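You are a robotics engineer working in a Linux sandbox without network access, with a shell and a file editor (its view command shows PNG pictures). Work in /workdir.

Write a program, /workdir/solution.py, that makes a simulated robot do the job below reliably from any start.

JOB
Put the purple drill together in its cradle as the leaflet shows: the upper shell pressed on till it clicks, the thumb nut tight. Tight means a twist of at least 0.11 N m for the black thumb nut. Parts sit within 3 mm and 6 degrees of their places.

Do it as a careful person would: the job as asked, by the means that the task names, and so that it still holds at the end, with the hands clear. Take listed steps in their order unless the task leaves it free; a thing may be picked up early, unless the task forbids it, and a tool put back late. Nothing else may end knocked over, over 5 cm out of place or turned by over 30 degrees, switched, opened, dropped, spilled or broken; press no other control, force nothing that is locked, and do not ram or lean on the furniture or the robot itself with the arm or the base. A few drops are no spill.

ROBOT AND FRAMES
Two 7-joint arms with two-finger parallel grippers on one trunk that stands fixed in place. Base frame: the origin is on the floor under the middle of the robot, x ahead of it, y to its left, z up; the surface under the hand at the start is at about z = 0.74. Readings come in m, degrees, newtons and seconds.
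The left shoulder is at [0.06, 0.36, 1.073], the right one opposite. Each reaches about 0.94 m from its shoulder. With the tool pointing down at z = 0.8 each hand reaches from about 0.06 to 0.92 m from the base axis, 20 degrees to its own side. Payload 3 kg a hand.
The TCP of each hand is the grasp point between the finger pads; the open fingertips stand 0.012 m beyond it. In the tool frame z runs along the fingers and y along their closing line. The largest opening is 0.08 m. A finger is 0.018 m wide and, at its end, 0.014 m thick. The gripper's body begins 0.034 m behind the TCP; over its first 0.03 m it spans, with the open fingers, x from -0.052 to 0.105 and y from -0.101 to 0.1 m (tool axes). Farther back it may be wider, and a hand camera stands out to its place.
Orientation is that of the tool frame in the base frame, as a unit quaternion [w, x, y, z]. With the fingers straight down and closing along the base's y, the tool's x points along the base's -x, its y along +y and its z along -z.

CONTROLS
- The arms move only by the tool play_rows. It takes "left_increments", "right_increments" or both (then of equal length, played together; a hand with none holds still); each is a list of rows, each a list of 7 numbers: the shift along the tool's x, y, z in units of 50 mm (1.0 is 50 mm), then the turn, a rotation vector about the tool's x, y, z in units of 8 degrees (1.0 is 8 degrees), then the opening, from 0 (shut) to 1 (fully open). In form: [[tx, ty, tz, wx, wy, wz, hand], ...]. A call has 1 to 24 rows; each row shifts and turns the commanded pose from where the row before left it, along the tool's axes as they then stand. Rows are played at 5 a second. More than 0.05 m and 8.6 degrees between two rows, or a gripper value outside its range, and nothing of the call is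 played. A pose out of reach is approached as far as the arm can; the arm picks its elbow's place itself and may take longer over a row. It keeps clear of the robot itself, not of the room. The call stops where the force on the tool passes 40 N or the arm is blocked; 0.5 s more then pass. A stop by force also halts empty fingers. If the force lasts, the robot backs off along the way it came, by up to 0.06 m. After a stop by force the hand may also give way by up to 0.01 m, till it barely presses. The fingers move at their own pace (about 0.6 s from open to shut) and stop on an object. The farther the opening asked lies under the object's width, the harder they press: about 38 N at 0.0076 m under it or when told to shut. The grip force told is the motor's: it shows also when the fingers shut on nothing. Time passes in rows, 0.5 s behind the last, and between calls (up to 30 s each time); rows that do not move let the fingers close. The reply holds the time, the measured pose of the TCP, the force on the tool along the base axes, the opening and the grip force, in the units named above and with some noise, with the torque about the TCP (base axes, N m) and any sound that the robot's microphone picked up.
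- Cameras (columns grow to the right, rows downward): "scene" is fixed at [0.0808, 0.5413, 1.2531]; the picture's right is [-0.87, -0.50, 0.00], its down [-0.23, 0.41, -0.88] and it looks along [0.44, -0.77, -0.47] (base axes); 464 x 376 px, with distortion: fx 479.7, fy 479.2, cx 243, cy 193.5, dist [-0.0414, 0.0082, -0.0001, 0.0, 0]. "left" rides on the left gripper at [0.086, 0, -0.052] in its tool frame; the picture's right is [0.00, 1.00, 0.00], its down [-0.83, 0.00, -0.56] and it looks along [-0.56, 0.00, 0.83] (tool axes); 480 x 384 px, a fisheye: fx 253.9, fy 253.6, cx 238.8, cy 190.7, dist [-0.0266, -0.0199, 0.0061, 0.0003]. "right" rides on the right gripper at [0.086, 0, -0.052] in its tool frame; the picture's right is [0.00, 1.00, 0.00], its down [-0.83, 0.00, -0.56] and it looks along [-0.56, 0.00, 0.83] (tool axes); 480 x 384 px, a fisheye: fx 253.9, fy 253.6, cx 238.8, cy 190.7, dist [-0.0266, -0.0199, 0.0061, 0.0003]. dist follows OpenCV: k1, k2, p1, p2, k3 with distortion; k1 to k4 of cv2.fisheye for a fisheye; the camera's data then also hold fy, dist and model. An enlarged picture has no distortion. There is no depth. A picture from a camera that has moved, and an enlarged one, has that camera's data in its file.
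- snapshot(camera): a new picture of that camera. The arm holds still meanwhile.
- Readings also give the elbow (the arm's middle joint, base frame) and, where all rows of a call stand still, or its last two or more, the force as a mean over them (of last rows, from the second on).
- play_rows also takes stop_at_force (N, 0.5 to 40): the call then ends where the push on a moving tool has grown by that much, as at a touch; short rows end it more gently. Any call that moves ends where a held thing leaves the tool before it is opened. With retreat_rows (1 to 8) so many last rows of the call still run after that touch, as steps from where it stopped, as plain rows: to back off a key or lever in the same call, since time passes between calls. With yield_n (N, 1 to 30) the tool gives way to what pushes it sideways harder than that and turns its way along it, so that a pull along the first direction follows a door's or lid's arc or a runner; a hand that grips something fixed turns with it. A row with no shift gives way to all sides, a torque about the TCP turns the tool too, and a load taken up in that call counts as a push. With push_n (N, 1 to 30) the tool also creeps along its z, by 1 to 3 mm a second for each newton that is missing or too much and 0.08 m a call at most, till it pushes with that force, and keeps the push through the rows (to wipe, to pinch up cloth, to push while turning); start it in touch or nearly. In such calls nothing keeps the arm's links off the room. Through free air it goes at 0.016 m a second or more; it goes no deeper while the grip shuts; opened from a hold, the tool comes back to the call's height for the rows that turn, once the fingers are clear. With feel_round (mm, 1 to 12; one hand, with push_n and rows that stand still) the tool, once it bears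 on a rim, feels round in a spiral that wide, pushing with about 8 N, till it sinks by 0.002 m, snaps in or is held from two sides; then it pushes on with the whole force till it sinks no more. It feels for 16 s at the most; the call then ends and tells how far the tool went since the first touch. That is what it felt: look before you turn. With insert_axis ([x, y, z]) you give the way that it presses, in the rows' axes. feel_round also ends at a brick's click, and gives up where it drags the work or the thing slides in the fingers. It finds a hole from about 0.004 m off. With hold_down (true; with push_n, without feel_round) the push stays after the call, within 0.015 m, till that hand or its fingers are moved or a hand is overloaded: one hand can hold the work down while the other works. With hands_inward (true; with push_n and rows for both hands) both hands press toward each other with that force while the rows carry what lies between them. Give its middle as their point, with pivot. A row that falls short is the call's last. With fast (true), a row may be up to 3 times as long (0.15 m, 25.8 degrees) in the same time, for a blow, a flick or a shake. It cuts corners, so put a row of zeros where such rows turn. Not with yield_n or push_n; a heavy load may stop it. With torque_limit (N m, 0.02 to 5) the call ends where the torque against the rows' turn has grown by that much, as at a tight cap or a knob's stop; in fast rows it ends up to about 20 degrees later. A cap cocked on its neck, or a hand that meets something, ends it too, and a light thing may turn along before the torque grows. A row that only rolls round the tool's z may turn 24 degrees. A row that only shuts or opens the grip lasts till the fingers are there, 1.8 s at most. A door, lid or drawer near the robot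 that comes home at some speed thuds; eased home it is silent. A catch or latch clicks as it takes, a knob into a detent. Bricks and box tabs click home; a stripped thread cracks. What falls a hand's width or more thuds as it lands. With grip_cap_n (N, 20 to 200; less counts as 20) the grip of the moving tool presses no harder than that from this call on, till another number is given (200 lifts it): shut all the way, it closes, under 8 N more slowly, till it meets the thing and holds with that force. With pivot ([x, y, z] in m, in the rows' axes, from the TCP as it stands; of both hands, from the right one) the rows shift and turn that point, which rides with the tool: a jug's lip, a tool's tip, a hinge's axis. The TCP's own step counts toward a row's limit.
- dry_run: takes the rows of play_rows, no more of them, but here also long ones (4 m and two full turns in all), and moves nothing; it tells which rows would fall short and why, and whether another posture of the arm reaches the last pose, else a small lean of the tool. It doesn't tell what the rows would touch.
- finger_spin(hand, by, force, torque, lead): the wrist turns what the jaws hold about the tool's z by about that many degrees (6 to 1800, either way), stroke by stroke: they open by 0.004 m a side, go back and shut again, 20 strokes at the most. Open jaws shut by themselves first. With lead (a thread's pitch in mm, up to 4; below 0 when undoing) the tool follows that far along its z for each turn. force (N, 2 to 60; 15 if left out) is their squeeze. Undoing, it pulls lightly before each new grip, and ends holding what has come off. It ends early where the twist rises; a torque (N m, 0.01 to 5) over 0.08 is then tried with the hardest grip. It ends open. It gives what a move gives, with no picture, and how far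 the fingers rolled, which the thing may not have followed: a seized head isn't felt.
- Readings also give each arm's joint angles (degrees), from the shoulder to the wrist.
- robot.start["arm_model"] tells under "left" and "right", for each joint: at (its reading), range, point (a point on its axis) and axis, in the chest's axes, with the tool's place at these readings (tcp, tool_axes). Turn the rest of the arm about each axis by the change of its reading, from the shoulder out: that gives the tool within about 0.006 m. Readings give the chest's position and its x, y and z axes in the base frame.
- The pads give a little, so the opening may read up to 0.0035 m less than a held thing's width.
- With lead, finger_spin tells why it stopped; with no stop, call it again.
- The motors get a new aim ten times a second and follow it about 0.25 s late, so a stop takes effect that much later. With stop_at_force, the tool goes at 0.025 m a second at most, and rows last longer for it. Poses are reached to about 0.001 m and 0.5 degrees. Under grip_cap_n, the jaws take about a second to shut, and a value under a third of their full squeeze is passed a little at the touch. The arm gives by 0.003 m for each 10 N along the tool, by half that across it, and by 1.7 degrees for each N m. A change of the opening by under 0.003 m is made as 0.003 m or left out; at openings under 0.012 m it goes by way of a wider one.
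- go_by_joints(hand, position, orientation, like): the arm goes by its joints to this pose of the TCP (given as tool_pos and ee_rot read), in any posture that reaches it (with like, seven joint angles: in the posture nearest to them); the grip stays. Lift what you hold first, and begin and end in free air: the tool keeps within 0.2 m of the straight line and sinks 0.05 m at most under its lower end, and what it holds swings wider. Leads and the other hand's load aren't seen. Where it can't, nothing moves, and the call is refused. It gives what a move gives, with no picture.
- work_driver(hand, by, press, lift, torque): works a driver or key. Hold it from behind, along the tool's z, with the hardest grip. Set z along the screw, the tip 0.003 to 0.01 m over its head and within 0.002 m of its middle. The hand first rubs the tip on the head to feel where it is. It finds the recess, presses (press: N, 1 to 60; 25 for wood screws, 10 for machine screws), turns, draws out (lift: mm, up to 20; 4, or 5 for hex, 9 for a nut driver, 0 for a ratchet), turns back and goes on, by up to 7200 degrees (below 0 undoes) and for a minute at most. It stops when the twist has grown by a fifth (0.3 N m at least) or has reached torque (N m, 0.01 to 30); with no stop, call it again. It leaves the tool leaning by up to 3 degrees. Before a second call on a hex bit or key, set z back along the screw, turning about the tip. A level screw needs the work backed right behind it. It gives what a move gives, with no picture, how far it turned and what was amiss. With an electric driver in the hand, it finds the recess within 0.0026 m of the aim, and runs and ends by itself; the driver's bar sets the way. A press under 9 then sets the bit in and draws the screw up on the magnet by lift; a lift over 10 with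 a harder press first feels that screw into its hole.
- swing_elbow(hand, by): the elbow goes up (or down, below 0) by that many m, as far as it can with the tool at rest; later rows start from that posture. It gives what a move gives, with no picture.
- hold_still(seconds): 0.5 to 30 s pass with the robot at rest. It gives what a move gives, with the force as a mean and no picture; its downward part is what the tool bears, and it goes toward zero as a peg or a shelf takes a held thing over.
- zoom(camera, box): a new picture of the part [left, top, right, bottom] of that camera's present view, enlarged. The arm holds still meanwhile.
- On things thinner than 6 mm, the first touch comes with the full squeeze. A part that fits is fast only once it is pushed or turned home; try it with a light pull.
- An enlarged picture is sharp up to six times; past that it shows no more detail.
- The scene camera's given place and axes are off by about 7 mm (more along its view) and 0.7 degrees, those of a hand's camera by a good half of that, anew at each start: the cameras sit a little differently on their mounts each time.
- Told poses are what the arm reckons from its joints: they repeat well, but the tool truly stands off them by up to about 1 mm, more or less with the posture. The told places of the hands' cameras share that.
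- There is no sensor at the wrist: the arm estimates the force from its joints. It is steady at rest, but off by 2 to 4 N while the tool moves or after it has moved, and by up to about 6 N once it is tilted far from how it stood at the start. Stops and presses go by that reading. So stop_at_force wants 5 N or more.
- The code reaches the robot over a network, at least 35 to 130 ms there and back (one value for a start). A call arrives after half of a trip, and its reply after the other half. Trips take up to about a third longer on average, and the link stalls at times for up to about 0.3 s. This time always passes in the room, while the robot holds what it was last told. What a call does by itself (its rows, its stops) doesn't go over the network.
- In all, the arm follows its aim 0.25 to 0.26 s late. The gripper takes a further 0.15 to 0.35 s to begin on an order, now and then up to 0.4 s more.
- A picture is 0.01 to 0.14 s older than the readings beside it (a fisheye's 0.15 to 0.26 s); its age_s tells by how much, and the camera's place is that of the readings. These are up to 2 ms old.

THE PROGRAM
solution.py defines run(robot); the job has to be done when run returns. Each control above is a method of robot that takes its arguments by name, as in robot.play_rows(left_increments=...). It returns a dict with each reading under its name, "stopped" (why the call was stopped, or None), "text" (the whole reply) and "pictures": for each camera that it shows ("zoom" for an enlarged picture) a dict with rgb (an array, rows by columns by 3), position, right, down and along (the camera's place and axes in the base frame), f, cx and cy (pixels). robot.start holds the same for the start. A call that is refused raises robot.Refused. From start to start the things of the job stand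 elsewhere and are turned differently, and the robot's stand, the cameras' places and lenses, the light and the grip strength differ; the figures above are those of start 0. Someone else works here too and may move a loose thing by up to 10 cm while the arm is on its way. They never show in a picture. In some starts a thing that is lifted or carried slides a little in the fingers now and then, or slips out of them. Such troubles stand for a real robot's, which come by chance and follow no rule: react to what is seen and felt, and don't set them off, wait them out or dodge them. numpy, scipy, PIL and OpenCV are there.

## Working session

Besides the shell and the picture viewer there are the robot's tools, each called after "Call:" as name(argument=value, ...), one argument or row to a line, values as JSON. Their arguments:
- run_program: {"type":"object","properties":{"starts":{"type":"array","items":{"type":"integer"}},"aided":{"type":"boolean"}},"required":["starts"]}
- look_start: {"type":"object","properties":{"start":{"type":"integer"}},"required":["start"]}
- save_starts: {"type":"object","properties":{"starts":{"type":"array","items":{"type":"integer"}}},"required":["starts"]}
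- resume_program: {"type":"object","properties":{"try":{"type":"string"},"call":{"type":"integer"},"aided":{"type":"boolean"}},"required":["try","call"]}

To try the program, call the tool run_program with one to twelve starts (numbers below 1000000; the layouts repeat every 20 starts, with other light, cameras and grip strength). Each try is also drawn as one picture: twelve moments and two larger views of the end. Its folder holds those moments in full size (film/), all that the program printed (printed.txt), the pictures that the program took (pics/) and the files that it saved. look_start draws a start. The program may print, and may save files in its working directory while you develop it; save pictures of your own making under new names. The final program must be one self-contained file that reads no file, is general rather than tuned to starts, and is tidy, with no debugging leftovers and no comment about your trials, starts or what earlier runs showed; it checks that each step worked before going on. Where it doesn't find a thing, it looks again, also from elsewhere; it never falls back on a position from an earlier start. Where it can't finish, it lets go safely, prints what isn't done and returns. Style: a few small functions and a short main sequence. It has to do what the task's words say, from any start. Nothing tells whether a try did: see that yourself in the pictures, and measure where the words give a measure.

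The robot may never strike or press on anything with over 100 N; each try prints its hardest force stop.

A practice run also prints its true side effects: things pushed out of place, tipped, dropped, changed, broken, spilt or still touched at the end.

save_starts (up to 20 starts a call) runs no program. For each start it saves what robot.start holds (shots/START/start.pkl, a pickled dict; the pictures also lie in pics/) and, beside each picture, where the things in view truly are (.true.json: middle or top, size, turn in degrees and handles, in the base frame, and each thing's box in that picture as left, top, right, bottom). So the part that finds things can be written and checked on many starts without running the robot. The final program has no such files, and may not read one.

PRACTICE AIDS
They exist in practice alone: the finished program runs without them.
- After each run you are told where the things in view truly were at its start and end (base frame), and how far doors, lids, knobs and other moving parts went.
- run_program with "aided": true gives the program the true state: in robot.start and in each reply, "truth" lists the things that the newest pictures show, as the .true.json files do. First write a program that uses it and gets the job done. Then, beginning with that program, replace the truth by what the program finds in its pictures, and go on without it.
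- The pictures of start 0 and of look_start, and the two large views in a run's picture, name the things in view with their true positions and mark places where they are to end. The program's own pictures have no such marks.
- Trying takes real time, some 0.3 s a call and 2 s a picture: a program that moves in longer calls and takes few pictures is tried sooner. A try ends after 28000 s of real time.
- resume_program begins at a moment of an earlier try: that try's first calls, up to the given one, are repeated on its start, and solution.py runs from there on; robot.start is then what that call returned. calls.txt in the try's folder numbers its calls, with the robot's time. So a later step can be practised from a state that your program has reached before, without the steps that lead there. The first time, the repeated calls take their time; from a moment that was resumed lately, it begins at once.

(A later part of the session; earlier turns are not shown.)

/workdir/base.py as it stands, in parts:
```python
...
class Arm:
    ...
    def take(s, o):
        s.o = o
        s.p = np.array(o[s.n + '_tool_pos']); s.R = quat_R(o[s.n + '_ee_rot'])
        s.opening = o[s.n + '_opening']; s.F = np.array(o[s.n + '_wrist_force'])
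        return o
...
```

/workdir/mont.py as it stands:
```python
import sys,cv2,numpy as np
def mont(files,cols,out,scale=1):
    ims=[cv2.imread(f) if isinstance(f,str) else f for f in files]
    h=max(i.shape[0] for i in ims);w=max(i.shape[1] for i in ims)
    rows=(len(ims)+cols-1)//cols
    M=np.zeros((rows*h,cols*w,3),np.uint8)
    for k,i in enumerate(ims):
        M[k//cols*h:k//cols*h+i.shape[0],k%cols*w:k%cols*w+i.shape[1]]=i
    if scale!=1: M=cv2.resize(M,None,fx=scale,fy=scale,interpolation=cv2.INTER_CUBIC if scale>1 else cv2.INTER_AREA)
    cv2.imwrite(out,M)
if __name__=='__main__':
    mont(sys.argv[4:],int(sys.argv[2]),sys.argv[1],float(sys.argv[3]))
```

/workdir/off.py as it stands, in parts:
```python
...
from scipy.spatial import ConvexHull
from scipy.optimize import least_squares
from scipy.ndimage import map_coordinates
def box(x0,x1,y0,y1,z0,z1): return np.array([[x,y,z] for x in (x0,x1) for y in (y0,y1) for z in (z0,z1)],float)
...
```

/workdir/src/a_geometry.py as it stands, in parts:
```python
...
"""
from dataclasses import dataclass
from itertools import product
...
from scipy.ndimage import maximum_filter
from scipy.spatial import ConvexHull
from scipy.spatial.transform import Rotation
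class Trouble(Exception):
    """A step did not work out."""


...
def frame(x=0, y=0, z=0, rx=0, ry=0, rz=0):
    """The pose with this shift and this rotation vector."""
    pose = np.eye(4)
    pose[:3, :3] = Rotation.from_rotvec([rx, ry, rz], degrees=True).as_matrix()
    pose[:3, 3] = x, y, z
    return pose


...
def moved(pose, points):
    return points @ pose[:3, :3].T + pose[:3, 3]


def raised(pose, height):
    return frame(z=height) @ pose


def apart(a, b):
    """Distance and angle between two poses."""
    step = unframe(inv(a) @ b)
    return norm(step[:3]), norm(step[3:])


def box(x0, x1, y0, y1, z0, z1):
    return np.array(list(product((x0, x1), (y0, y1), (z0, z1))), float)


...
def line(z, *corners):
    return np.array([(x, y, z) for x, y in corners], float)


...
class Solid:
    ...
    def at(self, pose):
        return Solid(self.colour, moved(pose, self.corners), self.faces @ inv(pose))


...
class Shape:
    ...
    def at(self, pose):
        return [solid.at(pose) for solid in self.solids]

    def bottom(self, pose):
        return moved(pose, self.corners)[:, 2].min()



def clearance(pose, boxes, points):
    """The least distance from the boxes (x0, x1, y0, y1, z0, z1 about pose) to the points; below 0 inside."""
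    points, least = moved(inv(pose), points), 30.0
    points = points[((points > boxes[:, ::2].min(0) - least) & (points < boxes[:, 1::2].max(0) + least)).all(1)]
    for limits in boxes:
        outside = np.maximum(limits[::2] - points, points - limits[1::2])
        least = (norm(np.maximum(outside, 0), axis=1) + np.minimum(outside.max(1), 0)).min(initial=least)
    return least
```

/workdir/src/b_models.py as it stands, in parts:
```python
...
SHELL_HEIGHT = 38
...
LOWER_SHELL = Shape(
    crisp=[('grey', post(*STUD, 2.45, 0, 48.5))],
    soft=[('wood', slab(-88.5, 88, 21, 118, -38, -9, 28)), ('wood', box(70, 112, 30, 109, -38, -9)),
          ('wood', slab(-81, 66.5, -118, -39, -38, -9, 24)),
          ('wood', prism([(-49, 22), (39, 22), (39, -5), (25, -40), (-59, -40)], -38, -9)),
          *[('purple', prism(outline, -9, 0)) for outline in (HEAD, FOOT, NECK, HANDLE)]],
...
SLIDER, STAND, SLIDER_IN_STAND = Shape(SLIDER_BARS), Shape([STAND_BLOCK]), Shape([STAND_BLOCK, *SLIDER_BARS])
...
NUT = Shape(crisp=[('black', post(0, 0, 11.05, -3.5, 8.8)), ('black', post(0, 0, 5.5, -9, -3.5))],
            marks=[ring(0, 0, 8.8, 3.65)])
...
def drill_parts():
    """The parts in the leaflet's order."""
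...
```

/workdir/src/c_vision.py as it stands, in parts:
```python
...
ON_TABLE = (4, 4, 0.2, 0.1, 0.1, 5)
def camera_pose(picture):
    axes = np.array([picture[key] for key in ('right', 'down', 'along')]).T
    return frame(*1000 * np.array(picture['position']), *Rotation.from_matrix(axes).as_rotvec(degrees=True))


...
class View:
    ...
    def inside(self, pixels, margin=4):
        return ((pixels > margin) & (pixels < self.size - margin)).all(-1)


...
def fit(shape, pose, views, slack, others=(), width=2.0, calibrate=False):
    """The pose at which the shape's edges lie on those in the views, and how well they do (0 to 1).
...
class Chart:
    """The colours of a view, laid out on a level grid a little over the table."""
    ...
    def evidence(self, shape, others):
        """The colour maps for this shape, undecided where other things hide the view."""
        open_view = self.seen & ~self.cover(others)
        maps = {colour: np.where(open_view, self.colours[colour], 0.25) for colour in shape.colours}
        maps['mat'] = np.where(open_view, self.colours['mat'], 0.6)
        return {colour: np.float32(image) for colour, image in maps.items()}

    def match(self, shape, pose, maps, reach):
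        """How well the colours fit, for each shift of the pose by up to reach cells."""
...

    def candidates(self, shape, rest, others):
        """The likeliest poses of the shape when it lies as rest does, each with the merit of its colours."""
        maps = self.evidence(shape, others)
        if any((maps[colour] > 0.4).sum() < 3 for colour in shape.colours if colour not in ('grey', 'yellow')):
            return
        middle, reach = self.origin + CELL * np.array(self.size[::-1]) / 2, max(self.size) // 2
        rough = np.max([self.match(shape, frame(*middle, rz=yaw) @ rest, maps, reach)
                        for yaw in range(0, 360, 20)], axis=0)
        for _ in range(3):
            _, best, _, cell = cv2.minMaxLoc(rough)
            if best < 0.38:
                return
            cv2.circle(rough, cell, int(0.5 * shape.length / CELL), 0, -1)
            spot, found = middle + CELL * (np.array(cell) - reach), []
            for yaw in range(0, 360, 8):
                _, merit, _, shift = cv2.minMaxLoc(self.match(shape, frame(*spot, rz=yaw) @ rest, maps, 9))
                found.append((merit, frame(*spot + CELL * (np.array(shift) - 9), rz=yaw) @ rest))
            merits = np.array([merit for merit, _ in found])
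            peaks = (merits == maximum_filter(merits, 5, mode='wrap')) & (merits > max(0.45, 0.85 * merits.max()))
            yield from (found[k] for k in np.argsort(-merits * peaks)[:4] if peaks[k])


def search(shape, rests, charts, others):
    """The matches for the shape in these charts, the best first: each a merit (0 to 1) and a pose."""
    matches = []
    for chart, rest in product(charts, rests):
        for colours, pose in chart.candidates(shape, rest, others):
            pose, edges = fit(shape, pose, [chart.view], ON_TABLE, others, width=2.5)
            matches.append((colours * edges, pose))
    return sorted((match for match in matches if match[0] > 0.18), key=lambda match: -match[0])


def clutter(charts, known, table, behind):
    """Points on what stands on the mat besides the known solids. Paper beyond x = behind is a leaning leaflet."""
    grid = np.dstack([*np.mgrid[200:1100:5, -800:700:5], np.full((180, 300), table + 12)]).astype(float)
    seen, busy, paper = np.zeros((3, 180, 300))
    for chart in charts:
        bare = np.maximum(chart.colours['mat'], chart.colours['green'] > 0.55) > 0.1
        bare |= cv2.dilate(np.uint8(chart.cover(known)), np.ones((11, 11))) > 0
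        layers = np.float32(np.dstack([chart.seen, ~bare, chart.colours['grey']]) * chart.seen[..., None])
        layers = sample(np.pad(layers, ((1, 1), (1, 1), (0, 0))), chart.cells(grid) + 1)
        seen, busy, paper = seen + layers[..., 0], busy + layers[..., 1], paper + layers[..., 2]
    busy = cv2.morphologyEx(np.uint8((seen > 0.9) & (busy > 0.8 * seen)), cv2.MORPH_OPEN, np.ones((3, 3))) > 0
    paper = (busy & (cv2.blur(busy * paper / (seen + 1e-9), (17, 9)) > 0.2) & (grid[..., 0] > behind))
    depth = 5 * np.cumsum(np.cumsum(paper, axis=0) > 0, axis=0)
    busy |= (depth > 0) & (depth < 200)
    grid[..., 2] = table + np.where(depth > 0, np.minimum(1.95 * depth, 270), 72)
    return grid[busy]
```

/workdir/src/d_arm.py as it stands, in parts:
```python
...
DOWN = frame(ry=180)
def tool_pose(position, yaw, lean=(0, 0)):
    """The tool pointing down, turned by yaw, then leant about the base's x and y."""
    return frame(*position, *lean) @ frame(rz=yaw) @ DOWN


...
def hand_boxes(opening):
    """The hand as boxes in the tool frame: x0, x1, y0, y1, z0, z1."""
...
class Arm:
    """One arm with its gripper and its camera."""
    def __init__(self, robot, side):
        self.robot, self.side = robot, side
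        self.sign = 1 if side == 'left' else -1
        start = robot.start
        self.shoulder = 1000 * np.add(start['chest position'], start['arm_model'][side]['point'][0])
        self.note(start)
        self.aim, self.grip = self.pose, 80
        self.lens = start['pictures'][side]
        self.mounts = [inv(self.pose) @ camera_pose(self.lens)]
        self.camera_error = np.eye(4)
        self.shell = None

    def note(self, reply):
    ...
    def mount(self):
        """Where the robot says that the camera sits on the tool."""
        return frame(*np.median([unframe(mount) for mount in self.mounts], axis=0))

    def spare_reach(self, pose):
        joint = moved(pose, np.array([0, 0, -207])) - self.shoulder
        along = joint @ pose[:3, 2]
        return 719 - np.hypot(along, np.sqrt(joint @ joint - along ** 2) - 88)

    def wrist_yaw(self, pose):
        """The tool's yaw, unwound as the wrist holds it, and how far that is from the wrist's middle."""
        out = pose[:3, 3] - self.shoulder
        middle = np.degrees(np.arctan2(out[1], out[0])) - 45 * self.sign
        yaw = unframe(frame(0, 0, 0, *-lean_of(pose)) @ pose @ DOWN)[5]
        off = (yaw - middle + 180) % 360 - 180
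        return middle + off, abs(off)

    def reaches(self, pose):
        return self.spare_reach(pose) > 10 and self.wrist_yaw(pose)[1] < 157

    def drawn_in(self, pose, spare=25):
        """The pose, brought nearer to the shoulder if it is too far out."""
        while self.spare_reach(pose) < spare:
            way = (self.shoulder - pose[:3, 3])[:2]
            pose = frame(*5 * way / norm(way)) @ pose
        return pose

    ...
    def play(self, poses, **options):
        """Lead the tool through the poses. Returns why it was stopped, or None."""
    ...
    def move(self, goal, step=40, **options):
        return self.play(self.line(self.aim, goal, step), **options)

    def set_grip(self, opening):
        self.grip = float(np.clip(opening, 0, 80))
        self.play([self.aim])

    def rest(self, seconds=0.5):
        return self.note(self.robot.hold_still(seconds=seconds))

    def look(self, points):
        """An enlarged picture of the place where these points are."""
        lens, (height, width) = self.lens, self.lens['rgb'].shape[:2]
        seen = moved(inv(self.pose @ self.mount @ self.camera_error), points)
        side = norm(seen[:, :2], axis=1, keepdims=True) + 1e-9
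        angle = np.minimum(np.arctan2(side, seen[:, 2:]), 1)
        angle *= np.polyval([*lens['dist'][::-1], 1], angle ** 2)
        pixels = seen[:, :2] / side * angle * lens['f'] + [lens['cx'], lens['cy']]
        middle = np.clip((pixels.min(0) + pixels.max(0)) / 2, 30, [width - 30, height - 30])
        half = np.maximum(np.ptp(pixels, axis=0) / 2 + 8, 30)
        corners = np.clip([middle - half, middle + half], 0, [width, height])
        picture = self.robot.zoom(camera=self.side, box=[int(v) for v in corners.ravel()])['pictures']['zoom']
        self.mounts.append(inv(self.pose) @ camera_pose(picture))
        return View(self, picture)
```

View /workdir/tmp/a.png

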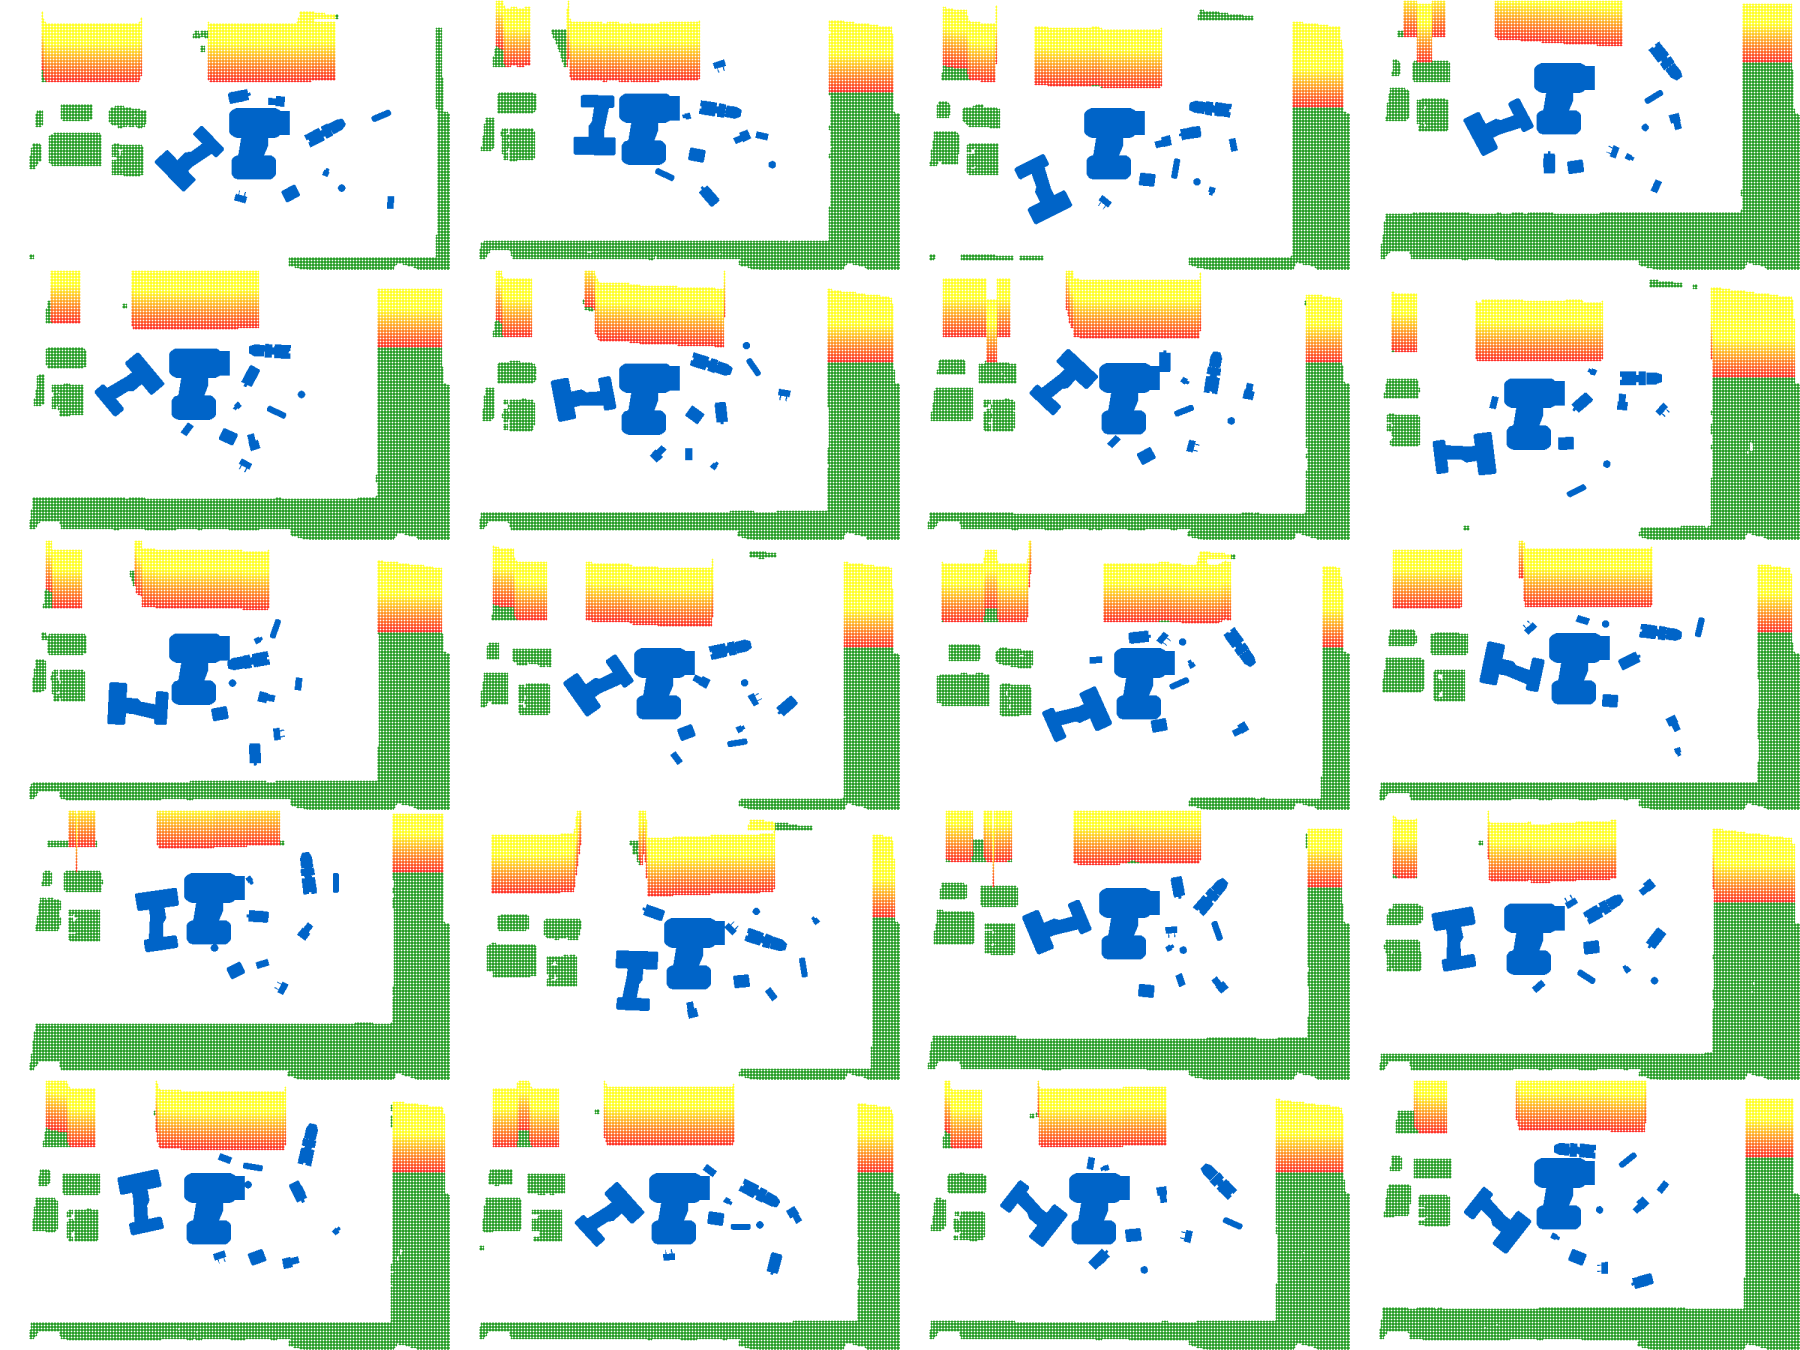

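```bash
cd /workdir && python3 - <<'EOF'
s=open('src/c_vision.py').read()
s=s.replace("(17, 9)) > 0.2)","(21, 9)) > 0.27)")
s=s.replace("""    return grid[busy]
""","""    walls = grid[busy & (cv2.erode(np.uint8(busy), np.ones((3, 3))) == 0)]
    points = np.vstack([grid[busy], *(walls - [0, 0, drop] for drop in range(15, 270, 15))])
    return points[points[:, 2] > table]
""")
a=s.index('def search('); b=s.index('def clutter(')
s=s[:a]+'''def search(shape, rests, charts, others, guesses=()):
    """The matches for the shape in these charts, the best first: each a merit (0 to 1) and a pose."""
    matches = []
    for chart in charts:
        maps = chart.evidence(shape, others)
        for pose in [*guesses, *(pose for rest in rests for pose in chart.candidates(shape, rest, maps))]:
            pose, edges = fit(shape, pose, [chart.view], ON_TABLE, others, width=2.5)
            matches.append((edges * chart.match(shape, pose, maps, 1).max(), pose))
    return sorted((match for match in matches if match[0] > 0.2), key=lambda match: -match[0])


'''+s[b:]
s=s.replace('''    def candidates(self, shape, rest, others):
        """The likeliest poses of the shape when it lies as rest does, each with the merit of its colours."""
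        maps = self.evidence(shape, others)
''','''    def candidates(self, shape, rest, maps):
        """The likeliest poses of the shape, going by its colours, when it lies as rest does."""
''').replace("yield from (found[k] for k","yield from (found[k][1] for k")
open('src/c_vision.py','w').write(s)

s=open('src/d_arm.py').read()
s=s.replace("""        self.shell = None
""","""        self.mat = self.shell = self.load = self.held = None
""")
s=s.replace("""    def set_grip(self""","""    def settle(self, goal, points, within=0.25):
        \"\"\"Repeat a move until these points, which ride with the tool, are level with their goal.\"\"\"
        for _ in range(12):
            self.move(goal)
            if np.abs(moved(self.pose, points) - moved(goal, points))[:, :2].max() < within:
                return

    def set_grip(self""")
s=s.replace("""        self.mounts.append(inv(self.pose) @ camera_pose(picture))
""","""        if self.shell is None:
            self.mounts.append(inv(self.pose) @ camera_pose(picture))
""")
s=s.replace("""        lens, (height, width) =""","""        self.rest()
        lens, (height, width) =""")
open('src/d_arm.py','w').write(s)
EOF
cat > src/e_bench.py <<'EOF'

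# ---------------------------------------------------------------- the bench

class Bench:
    """The two arms and all that is known about the things on the table."""

    def __init__(self, robot):
        self.robot = robot
        self.arms = [Arm(robot, 'right'), Arm(robot, 'left')]
        self.parts = drill_parts()
        self.table = 740.0
        self.shell = self.stand = None
        self.clutter = np.zeros((0, 3))

    def things(self, but=None):
        known = [(LOWER_SHELL, self.shell), (STAND, self.stand)]
        known += [(part.shape, part.pose) for part in self.parts if part is not but]
        return [(shape, pose) for shape, pose in known if pose is not None]

    def solids(self, but=None):
        return [solid for shape, pose in self.things(but) for solid in shape.at(pose)]

    def points(self, but=None):
        return np.vstack([np.zeros((0, 3)), *(moved(pose, shape.skin) for shape, pose in self.things(but))])

    def upright(self, shape):
        return frame(z=self.table - shape.bottom(np.eye(4)))

    def nearer_arm(self, place):
        return min(self.arms, key=lambda arm: norm(place[:2] - arm.shoulder[:2]) + 100 * arm.sign)

    def park(self, arm):
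        home = tool_pose((330, 450 * arm.sign, self.table + 330), -90 * arm.sign)
        if apart(arm.pose, home)[0] > 20:
            self.glide(arm, home)

    def travel(self, arm, goal):
        """Take the hand to goal, with the other one out of its way."""
        self.park(next(other for other in self.arms if other is not arm))
        self.glide(arm, goal)

    def glide(self, arm, goal):
        """Go up, across and down, no higher than the things on the way make it necessary."""
        boxes = hand_boxes(arm.opening)
        if arm.load:
            corners = moved(arm.held, arm.load.shape.corners)
            boxes = np.vstack([boxes, np.c_[corners.min(0), corners.max(0)].ravel()])
        points = np.vstack([self.points(but=arm.load), self.clutter])
        routes = []
        for rise, back in product((0, 15, 30, 50, 80, 120), (0, 100)):
            top = max(arm.aim[2, 3], goal[2, 3]) + rise
            first, last = (arm.drawn_in(raised(pose, top - pose[2, 3]), 5) for pose in (arm.aim, goal))
            way = arm.line(first, last, 10)
            stops = [first, frame(x=-back) @ way[len(way) // 2], last]
            way = [first, *arm.line(*stops[:2], 15), *arm.line(*stops[1:], 15)]
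            high = points[points[:, 2] > top - 150]
            routes.append((min(clearance(pose, boxes, high) for pose in way), stops))
            if routes[-1][0] > 12:
                break
        first, middle, last = max(routes, key=lambda route: route[0])[1]
        for leg in [first], [middle, last], [goal]:
            if max(apart(arm.aim, leg[-1])) > 1:
                arm.go(leg)

    def look_down(self, arm, place, reach=200):
        """A chart of the table around this place, taken from straight above."""
        out = place[:2] - arm.shoulder[:2]
        yaw = -arm.sign * min(180, 195 - arm.sign * np.degrees(np.arctan2(out[1], out[0])))
        camera = tool_pose((*place[:2], self.table + 400), yaw) @ frame(ry=22)
        self.travel(arm, arm.drawn_in(camera @ frame(*-arm.mount[:3, 3])))
        return arm.look(box(-reach, reach, -reach, reach, 0, 0) + [*place[:2], self.table])

    def survey(self, shift=(0, 0)):
        """Views that cover the part of the table which the arms reach."""
        right, left = self.arms
        tiles = [(left, 470, 330), (left, 770, 330), (right, 470, -230), (right, 470, -510),
                 (right, 770, -510), (right, 770, -230), (right, 770, 50), (right, 470, 50)]
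        return [self.look_down(arm, np.add((x, y), shift)) for arm, x, y in tiles]

    def calibrate(self, arm):
        """See the empty shell from all round, to learn its place and the camera's place on the hand."""
        views, target = [], self.shell[:3, 3]
        for yaw, pitch in (180, 28), (170, -5), (100, 20), (80, -15), (0, 10), (-10, -20), (-55, 0):
            turn = tool_pose((0, 0, 0), -arm.sign * yaw) @ frame(ry=pitch)
            back = moved(turn, np.array([0.42, 0, -0.91])) * 215
            self.travel(arm, arm.drawn_in(frame(*target + back) @ turn @ frame(*-arm.mount[:3, 3]), 40))
            views.append(arm.look(moved(self.shell, LOWER_SHELL.points)))
        starts = [max((fit(LOWER_SHELL, self.shell @ frame(x, y), [view], (6, 6, 0.5, 0.2, 0.2, 1), width=4)
                       for x, y in product((-6, 0, 6), repeat=2)), key=lambda found: found[1])[0] for view in views]
        pose, arm.camera_error = reconcile(views, starts, self.shell)
        pose, merit = fit(LOWER_SHELL, pose, views, (3, 3, 3, 0.3, 0.3, 1), width=1.5, calibrate=True)
        if merit < 0.4:
            raise Trouble(f'the {arm.side} camera did not make out the lower shell')
        arm.shell = self.shell = pose
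        self.table = pose[2, 3] - SHELL_HEIGHT

    def explore(self):
        """Find the cradle, the parts and whatever else stands about."""
        for shift in (0, 0), (-60, 90), (40, -90):
            views = self.survey(shift)
            charts = [Chart(view, self.table) for view in views]
            matches = search(LOWER_SHELL, [self.upright(LOWER_SHELL)], charts, [])
            if matches:
                break
        else:
            raise Trouble('the cradle was not found')
        self.shell = matches[0][1]
        self.clutter = clutter(charts, self.solids(), self.table, self.shell[0, 3] + 120)
        for arm in self.arms[::-1]:
            self.calibrate(arm)
        charts = [Chart(view, self.table) for view in views]
        for part in sorted(self.parts, key=lambda part: -part.shape.length):
            self.spot(part, charts)
        self.clutter = clutter(charts, self.solids(), self.table, self.shell[0, 3] + 120)

    def spot(self, part, charts, guesses=()):
        """Look for the part in these charts and note where it is."""
        standing = part.shape is SLIDER
        if standing:
            self.stand = None
        shape = SLIDER_IN_STAND if standing else part.shape
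        matches = search(shape, [self.upright(shape)], charts, self.solids(but=part), guesses)
        part.pose = matches[0][1] if matches else None
        if standing:
            self.stand = part.pose
        return part.pose is not None

    def find(self, part, near=None):
        """Look for the part around a place, then everywhere."""
        if near is not None and self.spot(part, [Chart(self.look_down(self.nearer_arm(near), near), self.table)]):
            return
        for shift in (-50, 80), (30, -70):
            if self.spot(part, [Chart(view, self.table) for view in self.survey(shift)]):
                return
        raise Trouble(f'the {part.name} was not found')


def reconcile(views, poses, pose):
    """The one pose of a thing, and the camera's error, that explain where it seemed to be in each view."""
    def misfit(v):
        return np.r_[np.concatenate([(view.told @ frame(*v[6:]) @ inv(view.pose) @ seemed - pose @ frame(*v[:6]))[:2, 3]
                                     for view, seemed in zip(views, poses)]), v / [9, 9, 3, 0.01, 0.01, 0.01, 4, 4, 4, 0.4, 0.4, 0.4]]
    best = least_squares(misfit, np.zeros(12), loss='soft_l1').x
    return pose @ frame(*best[:6]), frame(*best[6:])


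# ---------------------------------------------------------------- choosing a grip

@dataclass
class Plan:
    """The arm takes the part with the tool at grip (in the part's frame) and lets go lift above goal."""
    cost: float
    arm: Arm
    grip: np.ndarray
    width: float
    opening: float = None
    goal: np.ndarray = None
    release: float = None
    lift: float = None
    seats: bool = True


def holds(bench, part):
    """Every way in which an arm could hold the part, the plainest first."""
    found = []
    for grip in part.grips:
        for flip, pitch, roll, depth in product((0, 180), range(-30, 31, 6), grip.rolls, grip.depths):
            tool = frame(*grip.point, rz=grip.yaw + flip) @ DOWN @ frame(ry=pitch) @ frame(rx=roll) @ frame(z=depth - 12)
            cost = grip.cost + 0.7 * abs(pitch) + 1.2 * abs(roll) + 3 * (grip.depths[0] - depth)
            found += [Plan(cost + 3 * (arm.sign + 1), arm, tool, grip.width, release=grip.width + 5 + 0.2 * abs(roll))
                      for arm in bench.arms]
    return sorted(found, key=lambda plan: plan.cost)


def strain(bench, arm, tool):
    """What it costs to be at the limit of the arm's reach, or close to the clutter."""
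    if not arm.reaches(tool):
        return np.inf
    return (0.5 * max(0, 35 - arm.spare_reach(tool)) + 0.3 * max(0, arm.wrist_yaw(tool)[1] - 135)
            + 3 * max(0, 8 - clearance(tool, hand_boxes(50), bench.clutter)))


def room(bench, tool, opening, points):
    """How much room the hand has here, to the table and to these points."""
    boxes = hand_boxes(opening)
    lowest = min(moved(tool, box(*limits))[:, 2].min() for limits in boxes)
    return min(clearance(tool, boxes, points), 2 * (lowest - bench.table))


def taking(bench, plan, part, pose, points):
    """The plan, with the opening that gets the fingers round the part at this pose."""
    tool = pose @ plan.grip
    cost = strain(bench, plan.arm, tool)
    if cost == np.inf or clearance(plan.grip, hand_boxes(plan.width + 2), part.shape.skin) < 0.2:
        return replace(plan, cost=np.inf)
    spare, side = max((min(side, room(bench, tool, plan.width + 2 * side, points)), side) for side in (6, 4, 2.5, 1.5))
    cost += 3 * max(0, 4 - spare) ** 2 if spare > 0.3 else np.inf
    return replace(plan, cost=plan.cost + cost + apart(plan.arm.pose, tool)[1] / 40, opening=plan.width + 2 * side)


def leaving(bench, plan, goal, drop, points):
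    """The plan, with the least height over goal at which the fingers can let go."""
    cost = strain(bench, plan.arm, goal @ plan.grip)
    for lift in range(drop + 1) if cost < np.inf else ():
        if room(bench, raised(goal, lift) @ plan.grip, plan.release, points) > 1.2:
            return replace(plan, cost=plan.cost + cost + 1.5 * lift, goal=goal, lift=lift)
    return replace(plan, cost=np.inf)


def cheapest(plans, step):
    """The best that step makes of these plans, which come in the order of their costs."""
    best = replace(plans[0], cost=np.inf)
    for plan in plans:
        if plan.cost >= best.cost:
            break
        best = min(best, step(plan), key=lambda plan: plan.cost)
    return best


def seating(bench, plan, part, points):
    if plan.cost == np.inf or (part.shape is NUT and plan.grip[2, 2] > -0.9999):
        return replace(plan, cost=np.inf)
    seats = [plan.arm.shell @ frame(*part.seat, rz=turn) for turn in part.turns]
    seats = sorted(seats, key=lambda seat: plan.arm.wrist_yaw(seat @ plan.grip)[1])[:6]
    return min((leaving(bench, plan, seat, part.drop, points) for seat in seats), key=lambda plan: plan.cost)


def free_places(bench, part, points):
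    """Bare places on the mat where the part could be set down, the handiest first."""
    places = np.mgrid[400:700:20, -460:460:20].reshape(2, -1).T
    space = KDTree(np.vstack([points, bench.clutter])[:, :2]).query(places)[0] - part.shape.length / 2
    cost = (norm(places - bench.shell[:2, 3], axis=1) + 0.5 * norm(places - part.pose[:2, 3], axis=1)
            + 20 * np.maximum(0, 45 - space))
    return places[np.argsort(cost)[:40:8]]


def choose(bench, part):
    """The best way to take the part: straight to its seat, or first to a place where it is easier to take."""
    points, plans = bench.points(but=part), holds(bench, part)
    direct = cheapest(plans, lambda plan: seating(bench, taking(bench, plan, part, part.pose, points), part, points))
    first = cheapest(plans, lambda plan: taking(bench, plan, part, part.pose, points))
    second = cheapest(plans, lambda plan: seating(bench, plan, part, points))
    if direct.cost < np.inf and direct.cost < first.cost + second.cost + 35:
        return direct
    if first.cost + second.cost == np.inf:
        raise Trouble(f'there is no way to grip the {part.name}')
    goals = [frame(*place, rz=yaw) @ bench.upright(part.shape)
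             for place in free_places(bench, part, points) for yaw in range(0, 360, 30)]
    goal = min(goals, key=lambda goal: leaving(bench, first, goal, 0, points).cost
               + taking(bench, second, part, goal, points).cost)
    return replace(first, goal=goal, lift=0, seats=False)
EOF
python3 - <<'EOF'
s=open('/workdir/src/a_geometry.py').read()
s=s.replace("import dataclass","import dataclass, replace").replace("from scipy.spatial import ConvexHull","from scipy.optimize import least_squares\nfrom scipy.spatial import ConvexHull, KDTree")
s=s.replace('''    """A step did not work out."""
''','''    """The job cannot go on."""


class Mishap(Exception):
    """A step went wrong and may be tried again."""
''')
open('/workdir/src/a_geometry.py','w').write(s)
s=open('/workdir/src/d_arm.py').read()
s=s.replace("""    def settle(self""","""    def go(self, stops):
        \"\"\"Move through free air by way of these poses.\"\"\"
        stopped = self.play([pose for a, b in zip([self.aim, *stops], stops) for pose in self.line(a, b, 40)])
        if stopped:
            raise Mishap(f'the {self.side} arm was stopped: {stopped}')

    def settle(self""")
s=s.replace("""            self.move(goal)
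""","""            self.go([goal])
""")
open('/workdir/src/d_arm.py','w').write(s)
EOF
cat > t6.py <<'EOF'
from dev import *
import sys
KEY=['drill gearbox','drill motor','trigger switch','direction slider','speed control board','work light','contact block','upper drill shell','bit holder','black thumb nut']
CL=pickle.load(open('tmp/clutter.pkl','rb'))
class Rb: pass
def bench_of(s):
    r=Rb(); r.start=pickle.load(open(f'shots/{s}/start.pkl','rb')); b=Bench(r); V,T=survey(s)
    b.shell=T['lower drill shell']; b.stand=T['direction slider']; b.clutter=CL[s]
    for a in b.arms: a.shell=b.shell
    for p,k in zip(b.parts,KEY): p.pose=T[k]
    return b
def desc(p):
    z=p.grip[:3,:3].T@[0,0,-1]
    return f'{p.arm.side[0].upper()}{p.cost:.0f}'+(f' p{np.degrees(np.arcsin(z[0])):.0f}' if abs(z[0])>.01 else '')+(f' r{np.degrees(np.arcsin(z[1])):.0f}' if abs(z[1])>.01 else '')+(f' l{p.lift}' if p.lift else '')+(f' s{(p.opening-p.width)/2}' if p.opening-p.width<7.9 else '')
if __name__=='__main__':
  for s in map(int,sys.argv[1:]):
    b=bench_of(s); o=f'{s:2d}'; t0=time.time()
    for part in b.parts:
        o+='|'+part.name.split()[-1][:3]+' '
        try:
            for k in range(3):
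                p=choose(b,part); o+=desc(p); part.pose=p.goal
                if p.seats: break
                o+=' >> '
        except Trouble: o+='NONE'
        part.pose=b.shell@frame(*part.seat)
    print(o,f'{time.time()-t0:.0f}s',flush=True)
EOF
export OMP_NUM_THREADS=1 OPENBLAS_NUM_THREADS=1; timeout 550 python3 t6.py 0 1 2 3 4 5 6 7 8 9 > tmp/o1 2>&1 & timeout 550 python3 t6.py 10 11 12 13 14 15 16 17 18 19 > tmp/o2 2>&1; wait; cat tmp/o1 tmp/o2
```

```text
 0|gea R3|mot R88 l6 s2.5|swi NONE|sli R1|boa R0|lig R4|blo R10 >> R0|she R33|hol R3|nut R0 120s
 1|gea R2|mot L19 l7|swi R3 l1|sli R0|boa R2|lig NONE|blo R76 p-30 >> R0|she L45|hol R2|nut R0 62s
 2|gea R5|mot R12 l7|swi R4 l1|sli R0|boa R0|lig R0|blo R1|she R33 >> R30|hol R4|nut R0 32s
 3|gea R43 p24 r5 l5|mot NONE|swi R29 p18 l4|sli R30 p-18 l3|boa R7|lig R2|blo R1|she L41 p-6|hol R1|nut R0 129s
 4|gea R11 r6 >> R16 p6|mot R12 p6 r-6 >> L25 l7|swi L8 l1|sli L7|boa R1|lig R1|blo R2|she L43|hol R2|nut R0 145s
10|gea R1|mot R115 p-6 l7 s2.5|swi R3 l1|sli R0|boa R2|lig R28 p-18 l3|blo R21 p-6|she R31|hol NONE|nut R4 p-6 >> R0 178s
11|gea R2|mot R19 p6 l8|swi R2 l1|sli R0|boa NONE|lig R10 p-6 l1|blo L14 p6 >> R0|she L61 p-12|hol R0|nut R50 96s
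```

```bash
cd /workdir && python3 - <<'EOF'
s=open('src/a_geometry.py').read()
a=s.index('def clearance(')
s=s[:a]+'''def clearance(pose, boxes, points, most=12.5):
    """The least distance from the boxes (x0, x1, y0, y1, z0, z1 about pose) to the points; below 0 inside."""
    points = (pose[:3, :3].T @ (points - pose[:3, 3]).T)
    for limits in boxes:
        near = points[:, points[2] < limits[5] + most]
        near = near[:, (near[0] > limits[0] - most) & (near[0] < limits[1] + most)
                    & (near[1] > limits[2] - most) & (near[1] < limits[3] + most)].T
        if len(near):
            outside = np.maximum(limits[::2] - near, near - limits[1::2])
            most = min(most, (norm(np.maximum(outside, 0), axis=1) + np.minimum(outside.max(1), 0)).min())
            most = max(most, -1) if most > -1 else -1
            if most == -1:
                break
    return most


def tops(points, step=2):
    """The highest of these points in each little square."""
    points = points[np.argsort(-points[:, 2])]
    return points[np.unique(np.floor(points[:, :2] / step) @ [1e4, 1], return_index=True)[1]]
'''
s=s.replace('''            most = max(most, -1) if most > -1 else -1
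            if most == -1:
                break
''','''        if most < 0:
            break
''')
s=s.replace("near = points[:, points[2] < limits[5] + most]","near = points[:, points[2] < limits[5] + most]")
s=s.replace('''    pose[:3, :3] = Rotation.from_rotvec([rx, ry, rz], degrees=True).as_matrix()
''','''    pose[:3, :3] = cv2.Rodrigues(np.radians([rx, ry, rz], dtype=float))[0]
''')
open('src/a_geometry.py','w').write(s)
s=open('src/e_bench.py').read()
s=s.replace("""        return np.vstack([np.zeros((0, 3)), *(moved(pose, shape.skin) for shape, pose in self.things(but))])
""","""        return tops(np.vstack([np.zeros((0, 3)), *(moved(pose, shape.skin) for shape, pose in self.things(but))]))
""")
s=s.replace("""    lowest = min(moved(tool, box(*limits))[:, 2].min() for limits in boxes)
""","""    lowest = tool[2, 3] + np.minimum(boxes[:, ::2] * tool[2, :3], boxes[:, 1::2] * tool[2, :3]).sum(1).min()
""")
open('src/e_bench.py','w').write(s)
EOF
cat > t7.py <<'EOF'
from t6 import *
def why(tool,op,pts):
    return [round(clearance(tool,b[None],pts),1) for b in hand_boxes(op)]
import timeit
b=bench_of(3); b.parts[0].pose=b.shell@frame(*b.parts[0].seat); part=b.parts[1]; pts=b.points(part); print(len(pts),len(b.clutter))
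seat=b.shell@frame(*part.seat); n=0
for p in holds(b,part):
    t=seat@p.grip
    if p.arm.reaches(t):
        p.opening=99; print(desc(p),round(p.arm.spare_reach(t)),[round(room(b,raised(t,l),p.release,pts),1) for l in (10,12,15,18)],why(raised(t,15),p.release,pts), 'own',round(clearance(p.grip,hand_boxes(p.width+2),part.shape.skin),1),'tbl',round(room(b,part.pose@p.grip,p.width+6,pts[:0]),1)); n+=1
        if n>7: break
print(timeit.timeit(lambda:room(b,t,40,pts),number=100)*10,'ms', timeit.timeit(lambda:strain(b,p.arm,t),number=100)*10)
b=bench_of(11); part=b.parts[4]
for q in b.parts[:4]: q.pose=b.shell@frame(*q.seat)
pts=b.points(part); n=0
for p in holds(b,part):
    t=part.pose@p.grip
    if p.arm.reaches(t):
        p.opening=99; print(desc(p),p.width,round(p.arm.spare_reach(t)),why(t,p.width+5,pts),'own',round(clearance(p.grip,hand_boxes(p.width+2),part.shape.skin),1)); n+=1
        if n>7: break
EOF
python3 t7.py | sed 's/np.float64//g;s/[()]//g;s/12.5/-/g'
```

```text
14956 18750
L32 p6 r-18 11 [-5.2, -3.9, -1.3, 1.0] [-, -, -, -1.3, 12.0, -, -, -, -, -, -, -, -] own 0.7 tbl 1.8
L35 r-24 17 [-7.1, -6.2, -3.6, -1.7] [-, -, -, -3.6, 7.6, -, 9.7, -, -, -, -, -, -] own 1.0 tbl -3.0
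L36 p12 r-18 16 [-5.2, -4.1, -1.9, 0.4] [-, -, -, -1.9, 11.4, -, -, -, -, -, -, -, -] own 0.4 tbl 0.5
L36 p6 r-18 11 [-4.3, -2.6, -0.3, 2.5] [-, -, -, -0.3, -, -, -, -, -, -, -, -, -] own 0.7 tbl 4.7
L37 p24 r-11 12 [-3.3, -2.1, -0.1, 2.7] [10.6, -, -, -0.1, -, -, -, -, -, -, -, -, -] own 0.2 tbl 5.3
L39 p6 r-24 23 [-7.2, -6.3, -3.9, -2.0] [-, -, -, -3.9, 7.1, 11.9, 8.2, -, -, -, -, -, -] own 0.6 tbl -4.7
L39 p-6 r-24 11 [-7.2, -6.3, -3.7, -2.1] [-, -, -, -3.7, 6.7, 11.4, 7.2, -, -, -, -, -, -] own 0.6 tbl -4.7
L39 r-24 18 [-6.7, -4.8, -2.9, -0.3] [-, -, -, -2.9, 9.0, -, 11.1, -, -, -, -, -, -] own 1.0 tbl -0.3
0.9956657100065058 ms 4.046562450002966
R17 p24 20 18 [-, 7.8, 5.2, -, -, -, -8.8, 0.6, -, 5.9, -, -, -] own 0.4
R21 p30 20 25 [-, 7.2, 3.2, -, -, -, -11.5, -3.7, -, -1.0, -, -, -] own 0.4
R23 p18 40 15 [-, -, -, -, -, -, 11.2, 6.1, -, -14.9, -6.4, -, -] own 1.2
R23 p-18 40 15 [-, -, -, -, -, -, 11.2, 6.1, 0.7, -, -, -, -] own 1.2
R27 p24 40 25 [-, -, -, -, -, -, 7.4, 0.7, -, -14.8, -8.0, -, -] own 1.2
R27 p-24 40 25 [-, -, -, -, -, -, 7.4, 0.7, -4.0, -, -, -, -] own 1.2
R31 p30 40 34 [-, -, -, -, -, 11.4, 3.2, -3.7, -, -10.3, -8.0, 5.3, -] own 1.2
R31 p-30 40 34 [-, -, 11.4, -, -, -, 3.2, -3.7, -5.3, -, -, 5.3, -] own 1.2
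```

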